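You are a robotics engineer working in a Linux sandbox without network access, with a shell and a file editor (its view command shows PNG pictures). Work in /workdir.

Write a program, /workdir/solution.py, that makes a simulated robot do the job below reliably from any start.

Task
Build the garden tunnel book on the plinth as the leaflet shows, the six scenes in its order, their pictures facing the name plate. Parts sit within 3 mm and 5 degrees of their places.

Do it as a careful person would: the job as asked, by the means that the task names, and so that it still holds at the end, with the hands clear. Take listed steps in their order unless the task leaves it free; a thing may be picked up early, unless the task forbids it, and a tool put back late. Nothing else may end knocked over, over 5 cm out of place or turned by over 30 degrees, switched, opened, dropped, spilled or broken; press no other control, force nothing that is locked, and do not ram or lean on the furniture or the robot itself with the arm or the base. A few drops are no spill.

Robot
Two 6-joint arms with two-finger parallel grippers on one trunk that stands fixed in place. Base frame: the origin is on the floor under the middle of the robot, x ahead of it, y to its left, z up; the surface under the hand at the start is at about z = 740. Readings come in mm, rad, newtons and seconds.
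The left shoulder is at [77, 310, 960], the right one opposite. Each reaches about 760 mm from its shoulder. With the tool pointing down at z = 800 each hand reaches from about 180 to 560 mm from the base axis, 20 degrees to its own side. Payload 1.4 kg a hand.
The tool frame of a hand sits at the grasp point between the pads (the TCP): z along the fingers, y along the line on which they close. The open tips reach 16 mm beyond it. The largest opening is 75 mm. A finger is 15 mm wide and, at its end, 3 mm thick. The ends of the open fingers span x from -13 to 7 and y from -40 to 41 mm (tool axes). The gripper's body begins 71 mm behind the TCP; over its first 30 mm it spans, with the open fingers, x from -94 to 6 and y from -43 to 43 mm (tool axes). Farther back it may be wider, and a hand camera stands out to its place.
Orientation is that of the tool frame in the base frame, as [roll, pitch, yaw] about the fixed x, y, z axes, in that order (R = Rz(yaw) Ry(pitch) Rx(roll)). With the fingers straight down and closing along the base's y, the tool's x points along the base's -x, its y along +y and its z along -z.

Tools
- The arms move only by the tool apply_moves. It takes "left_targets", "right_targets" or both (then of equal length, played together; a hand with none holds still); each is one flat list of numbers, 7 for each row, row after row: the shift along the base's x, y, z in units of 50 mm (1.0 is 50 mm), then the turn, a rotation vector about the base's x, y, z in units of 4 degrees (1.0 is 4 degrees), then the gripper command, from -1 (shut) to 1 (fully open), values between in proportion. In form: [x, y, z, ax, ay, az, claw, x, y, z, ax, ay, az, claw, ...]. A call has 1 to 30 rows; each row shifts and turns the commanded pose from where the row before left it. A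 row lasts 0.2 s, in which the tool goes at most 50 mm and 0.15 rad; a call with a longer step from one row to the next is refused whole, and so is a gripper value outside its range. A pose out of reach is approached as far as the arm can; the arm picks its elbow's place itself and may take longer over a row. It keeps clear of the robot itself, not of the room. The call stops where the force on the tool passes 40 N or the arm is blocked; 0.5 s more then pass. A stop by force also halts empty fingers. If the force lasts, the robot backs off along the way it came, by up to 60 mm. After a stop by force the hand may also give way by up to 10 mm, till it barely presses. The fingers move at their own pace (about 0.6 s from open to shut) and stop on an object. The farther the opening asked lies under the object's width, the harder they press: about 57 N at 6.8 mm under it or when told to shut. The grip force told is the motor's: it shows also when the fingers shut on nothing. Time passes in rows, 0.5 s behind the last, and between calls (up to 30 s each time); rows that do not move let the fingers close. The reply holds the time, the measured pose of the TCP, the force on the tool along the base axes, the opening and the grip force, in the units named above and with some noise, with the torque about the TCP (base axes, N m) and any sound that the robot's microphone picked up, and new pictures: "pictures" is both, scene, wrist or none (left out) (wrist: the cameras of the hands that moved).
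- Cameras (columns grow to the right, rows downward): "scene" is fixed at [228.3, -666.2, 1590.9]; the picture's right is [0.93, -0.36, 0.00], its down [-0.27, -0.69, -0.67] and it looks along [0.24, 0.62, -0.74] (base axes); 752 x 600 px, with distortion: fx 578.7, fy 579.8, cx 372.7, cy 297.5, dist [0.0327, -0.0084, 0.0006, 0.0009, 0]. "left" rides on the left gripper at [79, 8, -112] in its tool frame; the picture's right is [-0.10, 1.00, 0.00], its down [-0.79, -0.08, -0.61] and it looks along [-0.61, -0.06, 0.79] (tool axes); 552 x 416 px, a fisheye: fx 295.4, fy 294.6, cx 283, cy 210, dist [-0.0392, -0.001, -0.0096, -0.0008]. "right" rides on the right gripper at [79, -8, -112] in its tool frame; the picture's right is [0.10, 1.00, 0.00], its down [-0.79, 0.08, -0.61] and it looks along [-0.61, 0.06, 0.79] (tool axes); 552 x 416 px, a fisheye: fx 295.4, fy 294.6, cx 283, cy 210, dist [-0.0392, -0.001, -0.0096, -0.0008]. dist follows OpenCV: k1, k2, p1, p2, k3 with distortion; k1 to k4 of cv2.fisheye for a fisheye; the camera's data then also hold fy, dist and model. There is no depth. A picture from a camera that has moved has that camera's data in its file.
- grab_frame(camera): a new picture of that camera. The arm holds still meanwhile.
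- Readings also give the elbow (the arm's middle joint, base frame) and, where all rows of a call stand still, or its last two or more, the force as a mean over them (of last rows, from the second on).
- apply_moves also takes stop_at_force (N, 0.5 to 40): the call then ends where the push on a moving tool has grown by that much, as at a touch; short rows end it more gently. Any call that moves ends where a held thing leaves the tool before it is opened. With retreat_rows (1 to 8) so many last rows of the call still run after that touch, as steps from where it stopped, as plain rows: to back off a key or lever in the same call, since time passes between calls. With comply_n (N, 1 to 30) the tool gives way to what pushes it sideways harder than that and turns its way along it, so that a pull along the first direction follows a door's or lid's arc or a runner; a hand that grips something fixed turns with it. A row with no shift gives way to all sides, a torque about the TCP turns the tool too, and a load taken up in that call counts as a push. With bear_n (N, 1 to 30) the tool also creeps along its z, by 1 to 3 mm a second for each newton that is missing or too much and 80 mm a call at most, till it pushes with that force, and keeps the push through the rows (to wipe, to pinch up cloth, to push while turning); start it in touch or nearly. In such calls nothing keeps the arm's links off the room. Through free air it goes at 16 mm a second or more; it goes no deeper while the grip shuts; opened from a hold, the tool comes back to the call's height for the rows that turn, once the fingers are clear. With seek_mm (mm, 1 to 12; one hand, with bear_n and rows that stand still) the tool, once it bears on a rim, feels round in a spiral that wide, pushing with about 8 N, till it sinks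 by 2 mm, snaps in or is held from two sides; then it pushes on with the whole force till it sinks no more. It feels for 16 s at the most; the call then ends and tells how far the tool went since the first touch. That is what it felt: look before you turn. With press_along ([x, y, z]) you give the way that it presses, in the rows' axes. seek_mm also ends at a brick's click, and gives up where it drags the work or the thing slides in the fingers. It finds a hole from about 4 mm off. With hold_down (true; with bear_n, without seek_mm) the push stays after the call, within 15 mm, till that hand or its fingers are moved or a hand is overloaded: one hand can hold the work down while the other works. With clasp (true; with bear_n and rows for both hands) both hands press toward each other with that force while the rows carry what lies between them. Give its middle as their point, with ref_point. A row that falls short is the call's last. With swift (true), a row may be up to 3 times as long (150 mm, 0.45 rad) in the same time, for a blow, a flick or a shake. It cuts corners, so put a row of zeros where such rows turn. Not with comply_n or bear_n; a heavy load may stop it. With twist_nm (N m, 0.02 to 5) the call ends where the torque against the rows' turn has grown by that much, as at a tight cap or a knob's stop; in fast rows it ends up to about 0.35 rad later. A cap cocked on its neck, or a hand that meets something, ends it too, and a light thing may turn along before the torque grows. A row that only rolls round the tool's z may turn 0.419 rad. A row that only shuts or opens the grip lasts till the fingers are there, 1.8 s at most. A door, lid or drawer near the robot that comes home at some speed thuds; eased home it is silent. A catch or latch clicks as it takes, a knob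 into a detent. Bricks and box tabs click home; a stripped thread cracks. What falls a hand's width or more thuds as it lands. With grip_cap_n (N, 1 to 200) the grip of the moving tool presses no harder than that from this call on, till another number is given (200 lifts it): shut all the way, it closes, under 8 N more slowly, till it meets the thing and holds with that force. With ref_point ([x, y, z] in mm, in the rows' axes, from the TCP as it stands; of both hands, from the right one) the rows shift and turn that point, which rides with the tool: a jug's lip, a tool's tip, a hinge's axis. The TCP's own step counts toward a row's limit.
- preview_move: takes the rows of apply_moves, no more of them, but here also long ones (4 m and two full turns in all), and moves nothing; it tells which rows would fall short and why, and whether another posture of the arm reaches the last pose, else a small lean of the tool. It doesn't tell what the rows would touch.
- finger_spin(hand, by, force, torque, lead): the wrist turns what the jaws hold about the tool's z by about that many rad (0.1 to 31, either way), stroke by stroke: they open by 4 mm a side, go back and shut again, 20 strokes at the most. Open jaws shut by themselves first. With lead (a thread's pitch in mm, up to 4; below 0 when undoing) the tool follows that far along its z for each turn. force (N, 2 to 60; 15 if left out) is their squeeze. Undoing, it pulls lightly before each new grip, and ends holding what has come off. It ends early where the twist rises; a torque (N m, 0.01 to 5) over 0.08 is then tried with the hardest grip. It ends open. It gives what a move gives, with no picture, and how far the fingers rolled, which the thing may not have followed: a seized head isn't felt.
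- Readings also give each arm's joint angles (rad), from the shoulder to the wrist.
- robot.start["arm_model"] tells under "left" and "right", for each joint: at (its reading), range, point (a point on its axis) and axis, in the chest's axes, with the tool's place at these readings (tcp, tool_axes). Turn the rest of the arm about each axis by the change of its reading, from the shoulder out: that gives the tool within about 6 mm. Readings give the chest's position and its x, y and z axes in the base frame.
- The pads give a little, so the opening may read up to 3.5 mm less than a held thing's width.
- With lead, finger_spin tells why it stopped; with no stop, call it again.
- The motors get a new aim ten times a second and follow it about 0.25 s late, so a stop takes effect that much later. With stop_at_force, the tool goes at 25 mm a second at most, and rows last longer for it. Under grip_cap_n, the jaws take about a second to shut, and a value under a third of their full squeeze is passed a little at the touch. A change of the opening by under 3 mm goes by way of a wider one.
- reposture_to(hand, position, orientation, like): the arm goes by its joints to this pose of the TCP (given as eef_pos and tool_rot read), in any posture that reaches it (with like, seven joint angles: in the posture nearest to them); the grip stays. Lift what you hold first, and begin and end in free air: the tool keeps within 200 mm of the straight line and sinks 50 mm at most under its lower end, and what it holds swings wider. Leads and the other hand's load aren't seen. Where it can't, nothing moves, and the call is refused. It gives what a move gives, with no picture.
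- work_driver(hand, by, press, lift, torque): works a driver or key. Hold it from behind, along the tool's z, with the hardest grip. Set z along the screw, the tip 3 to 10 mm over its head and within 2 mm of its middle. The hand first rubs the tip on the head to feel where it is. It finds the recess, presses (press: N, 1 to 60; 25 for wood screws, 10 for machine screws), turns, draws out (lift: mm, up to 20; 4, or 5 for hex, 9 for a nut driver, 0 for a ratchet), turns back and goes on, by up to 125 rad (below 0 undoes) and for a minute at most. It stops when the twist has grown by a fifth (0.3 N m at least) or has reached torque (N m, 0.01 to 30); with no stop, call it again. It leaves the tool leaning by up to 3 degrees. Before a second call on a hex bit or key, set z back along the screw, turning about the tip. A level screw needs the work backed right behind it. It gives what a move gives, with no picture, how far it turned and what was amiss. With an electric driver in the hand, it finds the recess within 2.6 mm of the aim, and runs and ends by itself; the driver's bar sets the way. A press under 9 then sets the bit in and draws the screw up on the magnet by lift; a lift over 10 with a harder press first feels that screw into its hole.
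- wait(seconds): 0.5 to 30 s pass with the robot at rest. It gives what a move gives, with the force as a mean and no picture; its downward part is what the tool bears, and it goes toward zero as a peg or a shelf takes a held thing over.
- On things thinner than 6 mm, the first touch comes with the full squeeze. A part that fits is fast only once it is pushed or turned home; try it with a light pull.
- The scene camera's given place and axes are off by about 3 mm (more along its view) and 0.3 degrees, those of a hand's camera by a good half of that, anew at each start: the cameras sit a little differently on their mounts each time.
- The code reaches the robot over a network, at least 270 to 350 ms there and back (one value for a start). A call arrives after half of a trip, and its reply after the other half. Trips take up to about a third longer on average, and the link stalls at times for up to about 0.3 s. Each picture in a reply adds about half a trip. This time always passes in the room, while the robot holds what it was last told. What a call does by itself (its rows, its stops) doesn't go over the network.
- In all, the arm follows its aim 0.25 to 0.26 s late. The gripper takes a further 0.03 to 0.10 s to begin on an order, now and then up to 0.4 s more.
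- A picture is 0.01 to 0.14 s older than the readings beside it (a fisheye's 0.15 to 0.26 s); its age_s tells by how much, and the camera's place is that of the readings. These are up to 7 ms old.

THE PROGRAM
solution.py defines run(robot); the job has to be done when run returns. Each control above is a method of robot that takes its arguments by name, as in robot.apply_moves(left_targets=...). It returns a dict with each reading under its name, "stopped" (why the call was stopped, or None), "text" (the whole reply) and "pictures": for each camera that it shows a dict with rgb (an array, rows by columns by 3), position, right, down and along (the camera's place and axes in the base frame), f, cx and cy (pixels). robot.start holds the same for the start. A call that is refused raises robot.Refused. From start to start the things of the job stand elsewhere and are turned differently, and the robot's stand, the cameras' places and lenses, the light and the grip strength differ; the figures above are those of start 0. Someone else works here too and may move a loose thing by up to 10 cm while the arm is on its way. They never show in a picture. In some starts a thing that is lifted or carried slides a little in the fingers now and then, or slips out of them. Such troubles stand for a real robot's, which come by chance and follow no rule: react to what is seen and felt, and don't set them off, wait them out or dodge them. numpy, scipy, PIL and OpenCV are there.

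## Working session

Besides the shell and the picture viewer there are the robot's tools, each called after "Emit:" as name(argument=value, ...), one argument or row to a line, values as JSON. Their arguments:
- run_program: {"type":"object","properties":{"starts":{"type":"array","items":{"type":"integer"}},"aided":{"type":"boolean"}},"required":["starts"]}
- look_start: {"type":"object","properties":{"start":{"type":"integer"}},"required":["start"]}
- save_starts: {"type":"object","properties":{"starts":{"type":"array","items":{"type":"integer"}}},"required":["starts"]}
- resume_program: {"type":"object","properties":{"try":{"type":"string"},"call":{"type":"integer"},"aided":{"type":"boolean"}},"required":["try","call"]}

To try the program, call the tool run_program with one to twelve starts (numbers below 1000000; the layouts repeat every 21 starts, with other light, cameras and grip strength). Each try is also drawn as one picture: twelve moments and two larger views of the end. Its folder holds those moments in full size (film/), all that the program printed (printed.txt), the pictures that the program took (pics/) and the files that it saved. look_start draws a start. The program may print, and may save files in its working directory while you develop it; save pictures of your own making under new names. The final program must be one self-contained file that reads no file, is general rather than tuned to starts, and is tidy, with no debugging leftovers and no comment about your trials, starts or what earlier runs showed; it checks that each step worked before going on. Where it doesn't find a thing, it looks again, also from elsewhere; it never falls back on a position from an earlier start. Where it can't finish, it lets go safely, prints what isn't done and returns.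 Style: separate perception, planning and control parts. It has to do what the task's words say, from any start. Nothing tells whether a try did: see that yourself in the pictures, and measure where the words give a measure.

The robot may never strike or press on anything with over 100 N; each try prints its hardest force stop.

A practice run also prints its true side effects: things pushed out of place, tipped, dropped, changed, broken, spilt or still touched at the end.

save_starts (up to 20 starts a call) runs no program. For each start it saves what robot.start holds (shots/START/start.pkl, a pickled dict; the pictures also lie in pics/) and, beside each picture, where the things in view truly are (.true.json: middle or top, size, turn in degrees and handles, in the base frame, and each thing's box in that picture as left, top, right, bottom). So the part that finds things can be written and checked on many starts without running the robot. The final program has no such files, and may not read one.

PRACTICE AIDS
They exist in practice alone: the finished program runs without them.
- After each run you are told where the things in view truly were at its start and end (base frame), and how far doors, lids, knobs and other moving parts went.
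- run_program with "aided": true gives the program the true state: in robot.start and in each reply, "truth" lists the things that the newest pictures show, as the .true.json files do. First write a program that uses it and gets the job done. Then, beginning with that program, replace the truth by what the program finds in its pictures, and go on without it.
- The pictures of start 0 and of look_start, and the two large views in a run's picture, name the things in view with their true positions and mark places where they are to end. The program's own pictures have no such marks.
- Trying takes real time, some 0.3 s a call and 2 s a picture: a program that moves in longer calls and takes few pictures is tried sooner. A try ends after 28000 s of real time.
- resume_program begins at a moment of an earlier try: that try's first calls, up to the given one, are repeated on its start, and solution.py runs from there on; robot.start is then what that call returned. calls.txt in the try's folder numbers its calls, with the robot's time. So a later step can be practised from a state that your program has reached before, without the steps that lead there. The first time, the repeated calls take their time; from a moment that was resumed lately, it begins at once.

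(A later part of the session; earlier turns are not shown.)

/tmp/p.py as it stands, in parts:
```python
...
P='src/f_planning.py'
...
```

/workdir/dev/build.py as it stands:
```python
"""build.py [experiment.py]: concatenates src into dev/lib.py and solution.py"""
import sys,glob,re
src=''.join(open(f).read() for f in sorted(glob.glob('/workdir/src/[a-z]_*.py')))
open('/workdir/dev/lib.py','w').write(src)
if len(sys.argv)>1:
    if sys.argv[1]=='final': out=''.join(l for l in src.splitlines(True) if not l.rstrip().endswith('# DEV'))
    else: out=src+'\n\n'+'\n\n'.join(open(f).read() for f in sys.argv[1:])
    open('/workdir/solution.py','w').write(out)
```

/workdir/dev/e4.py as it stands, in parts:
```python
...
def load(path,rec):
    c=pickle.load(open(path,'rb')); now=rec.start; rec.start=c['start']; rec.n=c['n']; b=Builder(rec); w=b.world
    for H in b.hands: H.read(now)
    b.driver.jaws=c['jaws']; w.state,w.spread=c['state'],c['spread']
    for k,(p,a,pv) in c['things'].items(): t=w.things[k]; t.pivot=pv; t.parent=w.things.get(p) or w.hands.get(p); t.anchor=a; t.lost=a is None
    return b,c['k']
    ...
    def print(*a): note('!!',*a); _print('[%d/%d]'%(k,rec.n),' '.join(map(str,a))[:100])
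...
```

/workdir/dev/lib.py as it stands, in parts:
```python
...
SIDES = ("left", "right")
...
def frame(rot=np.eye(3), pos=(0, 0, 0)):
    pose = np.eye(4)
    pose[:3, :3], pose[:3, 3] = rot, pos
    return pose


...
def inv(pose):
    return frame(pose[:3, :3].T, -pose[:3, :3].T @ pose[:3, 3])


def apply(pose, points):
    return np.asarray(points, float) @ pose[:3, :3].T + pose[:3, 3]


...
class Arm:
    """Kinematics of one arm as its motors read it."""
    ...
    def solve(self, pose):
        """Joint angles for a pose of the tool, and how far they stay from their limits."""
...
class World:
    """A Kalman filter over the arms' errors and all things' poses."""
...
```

```bash
cd /workdir && cat > dev/chk.py <<'EOF'
import numpy as np,sys
# start: plinth, wall, wall, blue, yellow, green, purple, pink, cream, roof, crest as x y z yaw
want=[(0,40,803),(0,24,803),(0,8,803),(0,-8,803),(0,-24,803),(0,-40,803),(0,0,853),(0,0,871)]
for line in open(sys.argv[1]):
    k,rest=line.split(':'); P=np.array([[float(v) for v in p.split()] for p in rest.split(';')]); p=P[0]; a=np.radians(p[3])
    R=np.array([[np.cos(a),np.sin(a)],[-np.sin(a),np.cos(a)]]); L=(P[1:,:2]-p[:2])@R.T; E=[];A=[]
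    for i,(l,q) in enumerate(zip(L,P[1:])):
        w=(np.sign(l[0])*49.5,0,802) if i<2 else want[i-2]; y=p[3]+(180 if i<2 and l[0]>0 else 0); m=180 if i==8 else 360
        E.append(np.linalg.norm([l[0]-w[0],l[1]-w[1],q[2]-w[2]])); A.append(abs((q[3]-y+m/2)%m-m/2))
    print(k,'worst %.1f mm (part %d), %.0f deg'%(max(E),np.argmax(E),max(A)),'walls opposite',L[0,0]*L[1,0]<0)
EOF
cat > dev/end44.txt <<'EOF'
173: 322 4 753 132; 290 41 802 -48; 355 -33 802 132; 292 -23 803 132; 304 -12 803 131; 316 -1 803 131; 329 10 803 131; 340 21 803 131; 352 31 803 131; 322 4 853 132; 321 5 871 132
174: 322 6 753 -48; 355 -30 802 132; 289 43 802 -48; 352 32 803 -47; 339 23 803 -48; 328 11 803 -48; 316 1 803 -48; 305 -10 803 -48; 293 -20 803 -48; 322 7 853 132; 322 8 871 -48
175: 323 7 753 -48; 356 -29 802 132; 289 44 802 -48; 353 34 803 -48; 340 23 803 -48; 328 12 803 -48; 317 2 803 -48; 305 -9 803 -48; 293 -19 803 -48; 323 7 853 -48; 323 6 871 -48
176: 323 3 753 -49; 356 -34 802 131; 290 41 802 -49; 354 29 803 -49; 341 19 803 -49; 329 8 803 -49; 318 -2 803 -49; 305 -13 803 -49; 294 -23 803 -49; 323 3 853 131; 324 4 871 -49
177: 327 -1 753 -48; 360 -37 802 132; 294 36 802 -48; 356 26 803 -48; 345 16 803 -48; 332 5 803 -48; 321 -5 803 -48; 310 -17 803 -48; 297 -28 803 -48; 327 -1 853 132; 328 -1 871 -48
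178: 325 5 753 -47; 359 -31 802 132; 292 42 802 -47; 355 32 803 -47; 343 22 803 -47; 330 11 803 -47; 320 0 803 -47; 307 -10 803 -47; 297 -22 803 -47; 325 6 853 133; 325 6 871 -47
179: 314 25 753 132; 281 62 802 -48; 347 -11 802 132; 283 -1 803 132; 297 9 803 132; 308 20 803 132; 320 31 803 132; 331 42 803 132; 343 52 803 132; 314 26 853 132; 314 26 871 132
180: 321 8 753 -48; 354 -29 802 132; 288 45 802 -48; 350 34 803 -48; 339 23 803 -48; 327 13 803 -49; 315 2 803 -48; 303 -9 803 -48; 291 -19 803 -48; 320 8 853 132; 320 8 871 -48
181: 332 2 753 129; 301 40 802 -51; 364 -37 802 129; 302 -24 803 129; 314 -13 803 129; 326 -4 803 129; 339 7 803 129; 351 17 803 129; 364 27 803 129; 333 2 853 -51; 333 2 871 129
182: 323 18 753 -47; 357 -18 802 133; 289 54 802 -47; 352 46 803 -47; 340 34 803 -47; 328 24 803 -47; 317 13 803 -47; 305 2 803 -47; 294 -9 803 -47; 323 18 853 -47; 324 17 871 -48
183: 324 7 753 132; 291 44 802 -48; 357 -30 802 132; 295 -21 803 132; 306 -10 803 132; 318 2 803 132; 330 12 803 131; 342 24 803 132; 354 33 803 132; 324 6 853 -48; 324 6 871 131
184: 322 -3 753 130; 290 35 802 -50; 354 -41 802 130; 292 -29 803 130; 305 -19 803 130; 317 -9 803 130; 328 2 803 130; 341 13 803 130; 353 23 803 130; 322 -3 853 -50; 322 -4 871 130
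185: 321 4 753 131; 288 41 802 -49; 353 -33 802 131; 291 -24 803 131; 302 -12 803 131; 315 -2 803 131; 327 9 803 131; 338 20 803 131; 350 30 803 131; 321 4 853 -49; 321 4 871 131
EOF
python dev/chk.py dev/end44.txt; for s in 174 175 176 177 178 179 180 181 182 183 184 185; do echo "$s: $(cat runs/044_start$s/printed.txt | tr '\n' '|')"; done; head -12 runs/044_start185/calls.txt | cut -c1-200; grep -n -i "stop\|reach\|thud\|block" runs/044_start185/calls.txt | head
```

```text
173 worst 1.4 mm (part 9), 1 deg walls opposite True
174 worst 2.0 mm (part 9), 1 deg walls opposite True
175 worst 1.0 mm (part 4), 0 deg walls opposite True
176 worst 1.4 mm (part 9), 0 deg walls opposite True
177 worst 1.4 mm (part 5), 0 deg walls opposite True
178 worst 1.4 mm (part 6), 1 deg walls opposite True
179 worst 1.5 mm (part 2), 0 deg walls opposite True
180 worst 1.1 mm (part 3), 1 deg walls opposite True
181 worst 1.4 mm (part 2), 0 deg walls opposite True
182 worst 1.4 mm (part 9), 1 deg walls opposite True
183 worst 1.4 mm (part 2), 1 deg walls opposite True
184 worst 1.5 mm (part 3), 0 deg walls opposite True
185 worst 1.8 mm (part 2), 0 deg walls opposite True
174: 
175: 
176: 
177: 
178: 
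179: 
180: 
181: 
182: 
183: the second wall has not gone in|
184: 
185: the right hand has not got to its place|
1 3.2 s apply_moves
2 3.6 s grab_frame
3 15.9 s apply_moves
4 16.2 s grab_frame
5 24.3 s apply_moves
6 24.7 s grab_frame
7 31.2 s apply_moves
8 31.6 s grab_frame
9 37.2 s apply_moves
10 37.6 s grab_frame
11 41.7 s apply_moves
12 44.9 s apply_moves
```

View /workdir/runs/044_start185/film.png

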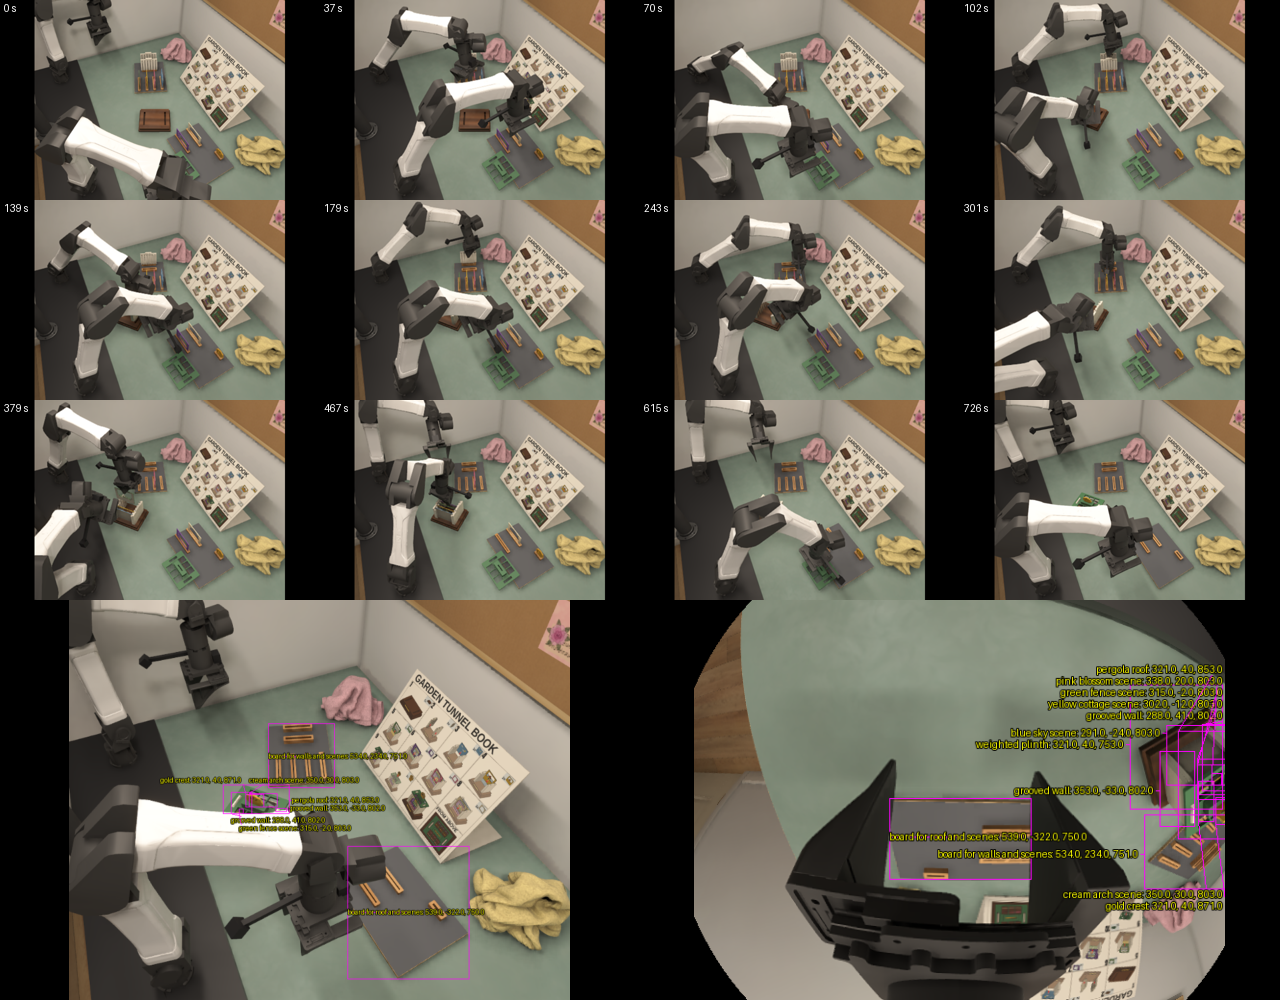

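```bash
cd /workdir && python - <<'EOF'
L=[l.split() for l in open('runs/044_start185/calls.txt')]
p=0; out=[]
for l in L:
    t=float(l[1]); out.append('%s%s:%.0f'%(l[0],l[3][0],t-p)); p=t
print(' '.join(out))
EOF
ls runs/044_start185/pics | grep png | tr '\n' ' ' | cut -c1-1500
```

```text
1a:3 2g:0 3a:12 4g:0 5a:8 6g:0 7a:6 8g:0 9a:6 10g:0 11a:4 12a:3 13g:0 14a:8 15a:6 16g:0 17a:2 18g:0 19a:2 20g:0 21a:2 22g:0 23a:2 24g:0 25a:2 26g:0 27a:2 28a:2 29a:2 30a:4 31a:1 32a:1 33a:2 34a:2 35g:0 36a:6 37a:4 38g:0 39a:6 40g:0 41a:2 42a:2 43g:0 44a:2 45a:1 46a:2 47a:1 48g:0 49a:7 50a:2 51g:0 52a:7 53g:0 54a:4 55a:5 56g:0 57g:1 58a:3 59g:0 60g:1 61a:4 62g:0 63g:1 64a:3 65g:0 66g:1 67a:4 68a:2 69g:0 70a:8 71g:0 72a:2 73a:2 74g:0 75a:2 76a:2 77a:1 78g:0 79a:4 80g:0 81a:5 82g:0 83a:4 84a:3 85g:0 86g:1 87a:4 88g:0 89g:1 90a:3 91g:0 92g:1 93a:4 94g:0 95g:1 96a:3 97g:0 98g:1 99a:4 100a:2 101g:0 102a:4 103a:3 104g:0 105a:2 106a:2 107g:0 108a:2 109a:2 110a:2 111a:1 112a:2 113g:0 114a:6 115a:2 116a:5 117a:2 118a:4 119g:0 120g:1 121a:2 122g:0 123g:1 124a:2 125g:0 126g:1 127a:2 128g:0 129g:1 130a:3 131g:0 132g:1 133a:3 134g:0 135g:1 136a:2 137a:2 138a:2 139g:0 140g:1 141a:3 142a:5 143g:0 144a:2 145a:2 146g:0 147a:2 148a:2 149a:2 150a:1 151g:0 152a:3 153a:5 154a:2 155a:2 156g:0 157g:2 158a:3 159g:0 160g:1 161a:3 162g:0 163g:1 164a:4 165g:0 166g:1 167a:5 168g:0 169g:1 170a:3 171a:2 172a:2 173g:0 174g:1 175a:3 176a:5 177g:0 178a:2 179a:2 180g:0 181a:3 182a:2 183a:1 184g:0 185a:2 186a:5 187a:2 188g:0 189g:2 190a:4 191g:0 192g:1 193a:4 194g:0 195g:1 196a:4 197g:0 198g:1 199a:3 200a:2 201a:2 202g:0 203g:1 204a:5 205a:6 206g:0 207a:2 208a:2 209g:0 210a:3 211a:1 212a:1 213g:0 214a:3 215a:7 216a:1 217a:2 218a:4 219g:0 220g:2 221a:2 222g:0 223g:1 224a:2 225g:0 226g:1 227a:3 228g:0 229g:1 230a:4 231g:0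 232g:2 233a:2 234a:2 235g:0 236g:2 237a:8 238a:7 239g:0 240a:2 241a:2 242g:0 243a:3 244a:2 245a:1 246g:0 247a:2 248a:4 249a:2 250a:4 251g:0 252g:2 253a:3 254g:0 255g:1 256a:2 257g:0 258g:1 259a:3 260g:0 261g:1 262a:4 263g:0 264g:1 265a:3 266a:2 267g:0 268g:1 269a:4 270a:5 271g:0 272a:2 273g:0 274a:2 275g:0 276a:2 277a:3 278a:1 279a:1 280g:0 281a:4 282a:2 283a:7 284a:1 285a:2 286a:4 287g:0 288g:1 289a:2 290g:0 291g:1 292a:2 293g:0 294g:1 295a:2 296g:0 297g:1 298a:2 299g:0 300g:1 301a:3 302g:0 303g:2 304a:2 305a:2 306g:0 307g:1 308a:2 309a:4 310g:0 311a:2 312a:2 313g:0 314a:2 315a:2 316a:1 317g:0 318a:2 319a:3 320a:2 321a:2 322g:0 323g:1 324a:2 325g:0 326g:1 327a:2 328g:0 329g:1 330a:2 331g:0 332g:1 333a:2 334g:0 335g:1 336a:2 337a:1 338g:0 339a:3 340a:5 341g:0 342a:2 343a:2 344g:0 345a:2 346a:3 347a:1 348a:1 349a:1 350g:0 351a:2 352a:6 353a:2 354a:2 355g:0 356g:1 357a:2 358g:0 359g:1 360a:2 361g:0 362g:1 363a:3 364g:0 365g:1 366a:2 367g:0 368g:1 369a:2 370a:2 371g:0 372a:6 373a:5 374g:0 375a:4 376a:5 377g:0 378a:6
000_left.png 000_right.png 000_scene.png 002_left.png 005_left.png 008_left.png 011_right.png 014_right.png 018_right.png 023_left.png 025_left.png 027_left.png 030_left.png 032_left.png 035_left.png 046_left.png 050_right.png 053_left.png 056_left.png 062_left.png 066_left.png 069_left.png 073_right.png 074_left.png 076_right.png 077_left.png 080_right.png 081_left.png 083_right.png 084_left.png 088_right.png 091_left.png 094_left.png 099_left.png 101_left.png 104_left.png 107_right.png 108_left.png 111_right.png 112_left.png 114_right.png 115_left.png 117_right.png 118_left.png 121_right.png 122_left.png 125_right.png 129_left.png 132_left.png 139_left.png 146_right.png 147_left.png 149_right.png 150_left.png 152_right.png 154_left.png 156_right.png 157_left.png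 159_right.png 160_left.png 162_right.png 163_left.png 168_right.png 169_left.png 172_left.png 176_left.png 181_left.png 187_right.png 188_left.png 190_right.png 191_left.png 193_right.png 194_left.png 197_right.png 198_left.png 200_right.png 201_left.png 205_right.png 206_left.png 210_left.png 213_left.png 217_left.png 222_right.png 223_left.png 225_right.png 226_left.png 228_right.png 229_left.png 231_right.png 233_left.png 237_right.png 238_left.png 241_right.png 245_right.png 249_right.png 256_left.png 257_right.png 259_left.png 260_right.png 262_left.png 263_right.png 265_left.png 266_right.png 268_left.png 269_right.png 273_left.png 274_right.png 277_left.png 280_left.png 285_left.png 290_right.png 291_left.png
```

```bash
cd /workdir && python dev/build.py && echo "LAST=8" > dev/cfg_tmp.py && python dev/build.py dev/devtools.py dev/e4.py dev/cfg_tmp.py; ls runs/044_start185/film; python - <<'EOF'
import json,glob,numpy as np
for f in sorted(glob.glob('runs/044_start185/pics/*_right.json'))[3:40]:
    d=json.load(open(f)); print(f[-14:],np.round(d.get('position',d.get('pos',0))),np.round(d['along'],2))
EOF
```

```text
00_0s.png
01_37s.png
02_70s.png
03_102s.png
04_139s.png
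05_179s.png
06_243s.png
07_301s.png
08_379s.png
09_467s.png
10_615s.png
11_726s.png
018_right.json [ 401. -149. 1052.] [ 0.22  0.72 -0.66]
050_right.json [ 249. -213.  894.] [ 0.28  0.92 -0.28]
073_right.json [ 415. -315.  900.] [-0.24  0.96 -0.15]
076_right.json [ 415. -315.  900.] [-0.24  0.96 -0.15]
080_right.json [ 414. -315.  899.] [-0.24  0.96 -0.15]
083_right.json [ 415. -315.  899.] [-0.24  0.96 -0.15]
088_right.json [ 415. -315.  899.] [-0.24  0.96 -0.15]
107_right.json [ 428. -229.  908.] [-0.48  0.86 -0.14]
111_right.json [ 427. -229.  908.] [-0.49  0.86 -0.14]
114_right.json [ 427. -229.  908.] [-0.49  0.86 -0.14]
117_right.json [ 427. -229.  908.] [-0.49  0.86 -0.14]
121_right.json [ 427. -229.  908.] [-0.49  0.86 -0.14]
125_right.json [ 427. -229.  907.] [-0.49  0.86 -0.14]
146_right.json [ 202. -290.  977.] [ 0.28  0.95 -0.13]
149_right.json [ 202. -290.  977.] [ 0.28  0.95 -0.13]
152_right.json [ 202. -290.  977.] [ 0.28  0.95 -0.13]
156_right.json [ 202. -290.  977.] [ 0.28  0.95 -0.13]
159_right.json [ 202. -290.  977.] [ 0.28  0.95 -0.13]
162_right.json [ 202. -290.  977.] [ 0.28  0.95 -0.13]
168_right.json [ 202. -290.  977.] [ 0.28  0.95 -0.13]
187_right.json [ 109. -178.  964.] [ 0.71  0.7  -0.1 ]
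190_right.json [ 109. -178.  964.] [ 0.71  0.7  -0.1 ]
193_right.json [ 109. -178.  964.] [ 0.71  0.7  -0.1 ]
197_right.json [ 109. -178.  964.] [ 0.71  0.7  -0.1 ]
200_right.json [ 109. -178.  964.] [ 0.71  0.7  -0.1 ]
205_right.json [ 109. -178.  964.] [ 0.71  0.7  -0.1 ]
222_right.json [ 109. -178.  964.] [ 0.71  0.7  -0.1 ]
225_right.json [ 109. -178.  964.] [ 0.71  0.7  -0.1 ]
228_right.json [ 109. -178.  964.] [ 0.71  0.7  -0.1 ]
231_right.json [ 109. -178.  964.] [ 0.71  0.7  -0.1 ]
237_right.json [ 109. -178.  964.] [ 0.71  0.7  -0.1 ]
241_right.json [ 456. -150.  954.] [ 0.19 -0.73 -0.65]
245_right.json [ 459. -154.  916.] [ 0.19 -0.73 -0.66]
249_right.json [ 459. -154.  934.] [ 0.19 -0.73 -0.66]
257_right.json [ 402.  -54. 1025.] [-0.55  0.51 -0.67]
260_right.json [ 401.  -50. 1020.] [-0.54  0.5  -0.67]
263_right.json [ 399.  -49. 1016.] [-0.54  0.5  -0.68]
```

Emit:
run_program(
  starts=[185],
)

```text
start 185: the program ran to its end; ended at 356 s after 193 calls; force stops 0; side effects: none; picture: runs/045_start185/film.png
truly, at the start (base frame, mm): weighted plinth middle [427.0, -78.0, 753.0], turned 155.0 degrees; grooved wall middle [569.0, 329.0, 799.0], turned -110.0 degrees; grooved wall middle [550.0, 277.0, 799.0], turned -110.0 degrees; blue sky scene middle [574.0, 145.0, 786.0], turned -110.0 degrees; yellow cottage scene middle [491.0, 175.0, 786.0], turned -110.0 degrees; green fence scene middle [450.0, 190.0, 786.0], turned -110.0 degrees; purple vine scene middle [487.0, -254.0, 786.0], turned -86.0 degrees; pink blossom scene middle [532.0, 160.0, 786.0], turned -110.0 degrees; cream arch scene middle [553.0, -249.0, 786.0], turned -86.0 degrees; pergola roof middle [421.0, -357.0, 757.0], turned -83.0 degrees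; gold crest middle [609.0, -375.0, 772.0], turned -86.0 degrees; board for walls and scenes middle [534.0, 234.0, 751.0], turned -110.0 degrees; board for roof and scenes middle [539.0, -322.0, 750.0], turned -86.0 degrees
truly, at the end (base frame, mm): weighted plinth middle [320.0, 2.0, 753.0], turned 131.0 degrees; grooved wall middle [288.0, 40.0, 802.0], turned -49.0 degrees; grooved wall middle [352.0, -35.0, 802.0], turned 131.0 degrees; blue sky scene middle [290.0, -25.0, 803.0], turned 131.0 degrees; yellow cottage scene middle [301.0, -14.0, 803.0], turned 131.0 degrees; green fence scene middle [315.0, -4.0, 803.0], turned 130.0 degrees; purple vine scene middle [487.0, -254.0, 786.0], turned -86.0 degrees; pink blossom scene middle [532.0, 160.0, 786.0], turned -110.0 degrees; cream arch scene middle [553.0, -249.0, 786.0], turned -86.0 degrees; pergola roof middle [421.0, -357.0, 757.0], turned -83.0 degrees; gold crest middle [609.0, -375.0, 772.0], turned -86.0 degrees; board for walls and scenes middle [534.0, 234.0, 751.0], turned -110.0 degrees; board for roof and scenes middle [539.0, -322.0, 750.0], turned -86.0 degrees
```

```bash
cd /workdir && cp dev/final_c.py solution.py; grep -c "robot's body" runs/03[5-9]_*/notes.txt runs/040*/notes.txt runs/045*/notes.txt | grep -v ":0" ; grep -h "REPLY" runs/039_*/notes.txt runs/045*/notes.txt | grep "reach" | cut -c1-260 | head -20; python - <<'EOF'
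import json,glob,numpy as np
for run in sorted(glob.glob('runs/04[345]_*')):
    best={}
    for f in glob.glob(run+'/pics/*_right.json')+glob.glob(run+'/pics/*_left.json'):
        d=json.load(open(f)); p=np.array(d['position']); s=f.split('_')[-1][0]; r=np.hypot(*p[:2])
        if s not in best or r<best[s][0]: best[s]=(round(r),p.round().tolist())
    print(run,best)
EOF
```

```text
runs/043_start173 {'r': (205, [121.0, -166.0, 961.0]), 'l': (207, [206.0, -14.0, 1032.0])}
runs/044_start174 {'r': (220, [217.0, 39.0, 1009.0]), 'l': (208, [207.0, -17.0, 1042.0])}
runs/044_start175 {'r': (222, [217.0, 48.0, 1008.0]), 'l': (204, [203.0, -22.0, 949.0])}
runs/044_start176 {'r': (235, [234.0, 22.0, 1047.0]), 'l': (210, [210.0, -16.0, 940.0])}
runs/044_start177 {'r': (225, [221.0, 42.0, 1021.0]), 'l': (216, [214.0, -30.0, 944.0])}
runs/044_start178 {'r': (234, [230.0, 42.0, 1026.0]), 'l': (218, [217.0, -27.0, 942.0])}
runs/044_start179 {'r': (198, [110.0, -165.0, 967.0]), 'l': (186, [185.0, 16.0, 939.0])}
runs/044_start180 {'r': (230, [228.0, 36.0, 1020.0]), 'l': (198, [196.0, -24.0, 1043.0])}
runs/044_start181 {'r': (288, [281.0, 59.0, 1028.0]), 'l': (219, [218.0, -18.0, 920.0])}
runs/044_start182 {'r': (227, [222.0, 49.0, 1037.0]), 'l': (203, [202.0, -20.0, 1045.0])}
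runs/044_start183 {'r': (232, [126.0, -194.0, 957.0]), 'l': (200, [199.0, -19.0, 1033.0])}
runs/044_start184 {'r': (260, [254.0, 56.0, 997.0]), 'l': (212, [210.0, -26.0, 933.0])}
runs/044_start185 {'r': (208, [109.0, -178.0, 964.0]), 'l': (199, [198.0, -23.0, 938.0])}
runs/045_start185 {'r': (207, [122.0, -167.0, 964.0]), 'l': (197, [195.0, -25.0, 1033.0])}
```

View /workdir/runs/044_start185/film/08_379s.png

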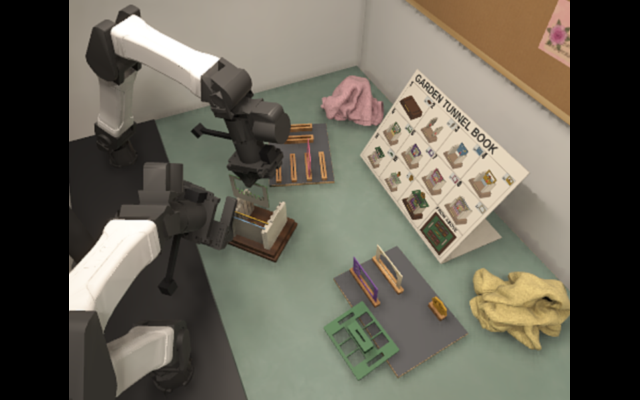

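```bash
cd /workdir && grep "REPLY\|== step\|^take" runs/045_start185/notes.txt | cut -c1-200; python - <<'EOF'
import pickle,numpy as np
np.set_printoptions(precision=2,suppress=True,linewidth=200)
L=pickle.load(open('runs/045_start185/log.pkl','rb'))
for tag,r in L[1:]:
    if r['call']=='apply_moves' and 'right_targets' in r['kw']:
        print(tag,r['n'],len(r['kw']['right_targets'])//7,np.array(r['right_eef_pos']),np.array(r['right_joint angles']))
print(np.array(L[0][1]['arm_model']['right']['range']))
EOF
cat runs/044_start185/pics/146_right.json | head -c 900
```

```text
== step 0 call 0 t 0.00 real 0 cpu 1
== step 1 call 13 t 40.00 real 70 cpu 17
   REPLY l t 59.80 F [ 0.3  1.2 -9.4] miss [-0.   0.2 -8.4  0.   0.3 -0.2] op 16.40 [] None
   REPLY l t 63.30 F [  3.7  -1.7 -11.1] miss [-3.2  2.5  2.5  0.3  1.   0. ] op 16.40 [] None
== step 2 call 27 t 68.10 real 109 cpu 19
== step 3 call 30 t 78.60 real 119 cpu 20
take first wall left flip 0 tilt 10
== step 4 call 64 t 141.80 real 242 cpu 34
take second wall left flip 0 tilt 15
== step 5 call 97 t 194.40 real 343 cpu 43
take blue left flip 180 tilt 10
   REPLY l t 251.30 F [ 0.7 -0.7 -2.5] miss [ 0.4 -0.3 -7.1 -0.   0.  -0. ] op 9.10 [] None
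== step 6 call 131 t 251.30 real 453 cpu 49
take yellow left flip 180 tilt 10
   REPLY l t 292.90 F [ 1.9 -2.2  9. ] miss [-0.2  0.4  2.  -0.2  0.  -0.2] op 1.40 [] None
   REPLY l t 296.60 F [-1.1  1.6 13.2] miss [-0.3  0.4  2.8 -0.1 -0.1 -0.2] op 1.40 [] None
   REPLY l t 300.20 F [ 0.6 -0.4 -2. ] miss [-0.7  0.  -9.8  0.3  0.1 -0.2] op 8.80 [] None
== step 7 call 160 t 300.20 real 544 cpu 57
take green left flip 180 tilt 10
   REPLY l t 347.20 F [ 0.6 -1.8  8. ] miss [ 1.1 -0.2  2.   0.  -0.3  0.1] op 1.40 [] None
   REPLY l t 350.40 F [-1.7  1.8 11. ] miss [ 1.  -0.5  2.1 -0.1  0.1 -0.1] op 1.40 [] None
   REPLY l t 354.20 F [ 0.   0.8 -1. ] miss [-2.   1.1 -8.3  0.1  0.  -0.1] op 8.80 [] None
0 7 10 [ 500.1 -333.5  956.2] [-0.04  0.71  0.    0.94  1.41  1.42 -1.08]
0 9 11 [ 472.4 -279.4  949.5] [0.05 0.54 0.   1.24 1.16 1.58 0.02]
0 12 12 [431.4 -54.7 957.7] [ 0.61  0.68  0.    0.99  1.29  1.49 -0.62]
1 14 12 [ 275.  -357.7  948.4] [-0.21 -0.03  0.    1.98  1.18  1.58 -0.24]
2 29 16 [284.  -90.6 848.2] [ 0.66 -0.04  0.    2.51  0.11  1.27 -0.5 ]
3 41 16 [ 280.8 -357.7  950.1] [-0.2  -0.02  0.    1.96  1.18  1.58 -0.25]
3 47 18 [ 381.2 -184.6  871.1] [ 0.1   0.34  0.    1.93  0.9   0.81 -1.69]
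4 80 8 [ 361.  -112.   886.3] [ 0.31  0.4   0.    1.79  1.05  0.79 -1.78]
5 98 22 [ 280.  -358.5  947.9] [-0.2  -0.02  0.    1.97  1.17  1.58 -0.26]
5 113 14 [ 239.  -160.8  952.5] [ 0.39 -0.65  0.    2.5   0.67  1.04 -0.67]
7 174 6 [219.1 -71.9 944.2] [ 1.09 -0.5   0.    2.5   0.37  1.84  0.24]
[[-2.58  3.02]
 [-1.54  2.06]
 [ 0.    0.  ]
 [ 0.03  3.05]
 [-1.54  1.54]
 [ 0.03  3.11]
 [-2.06  2.06]]
{"position": [201.8, -289.9, 977.1], "right": [-0.9559, 0.271, -0.1132], "down": [-0.0726, 0.1555, 0.9852], "along": [0.2846, 0.9499, -0.1289], "f": 295.4, "cx": 283.0, "cy": 210.0, "fy": 294.6, "dist": [-0.0392, -0.001, -0.0096, -0.0008], "model": "fisheye", "age_s": 0.166}
```

```bash
cd /workdir && cat > dev/t76.py <<'EOF'
import pickle,json,glob,numpy as np,lib
from lib import *
np.set_printoptions(precision=2,suppress=True,linewidth=200)
L=pickle.load(open('/workdir/runs/045_start185/log.pkl','rb')); w=World(L[0][1]); H=w.hands['right']
def tool(f):
    d=json.load(open(f)); C=frame(np.array([d['right'],d['down'],d['along']]).T,d['position']); return C@inv(H.camera.anchor)
T={k:tool('/workdir/runs/044_start185/pics/%s_right.json'%k) for k in ('125','146','187')}
for k,t in T.items(): print(k,t[:3,3],H.arm.solve(t),'wrist',apply(t,Arm.WRIST)-H.arm.base)
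print(H.arm.base)
for run in sorted(glob.glob('/workdir/runs/04[34]_*')):
    out=[]
    for s in SIDES:
        h=w.hands[s]; r=[]
        for f in glob.glob(run+'/pics/*_%s.json'%s):
            d=json.load(open(f)); t=frame(np.array([d['right'],d['down'],d['along']]).T,d['position'])@inv(h.camera.anchor)
            r.append(np.linalg.norm((apply(t,Arm.WRIST)-h.arm.base)[:2]))
        out.append(round(min(r)))
    print(run[-8:],out)
EOF
python dev/t76.py
```

```text
125 [ 361.43 -111.2   882.24] (array([ 0.32,  0.41,  1.8 ,  1.03,  0.8 , -1.77]), np.float64(0.29392857516546944)) wrist [332.74 109.85 112.79]
146 [ 241.28 -160.52  953.01] (array([ 0.4 , -0.63,  2.49,  0.67,  1.05, -0.68]), np.float64(0.5688616010999845)) wrist [146.3   61.02 182.92]
187 [205.86 -82.52 944.37] (array([ 1.12, -0.57,  2.53,  0.41,  1.87,  0.27]), np.float64(0.51986372278285)) wrist [ 76.62 160.16 171.85]
[  59.8 -299.9  919.1]
start173 [290, 160]
start174 [292, 169]
start175 [294, 184]
start176 [293, 174]
start177 [294, 175]
start178 [296, 187]
start179 [297, 160]
start180 [280, 181]
start181 [294, 179]
start182 [279, 188]
start183 [291, 179]
start184 [297, 159]
start185 [300, 159]
```

```bash
cd /workdir && cmp solution.py dev/final_c.py && cmp solution.py runs/044_start185/solution.py && echo same
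```

```text
same
```

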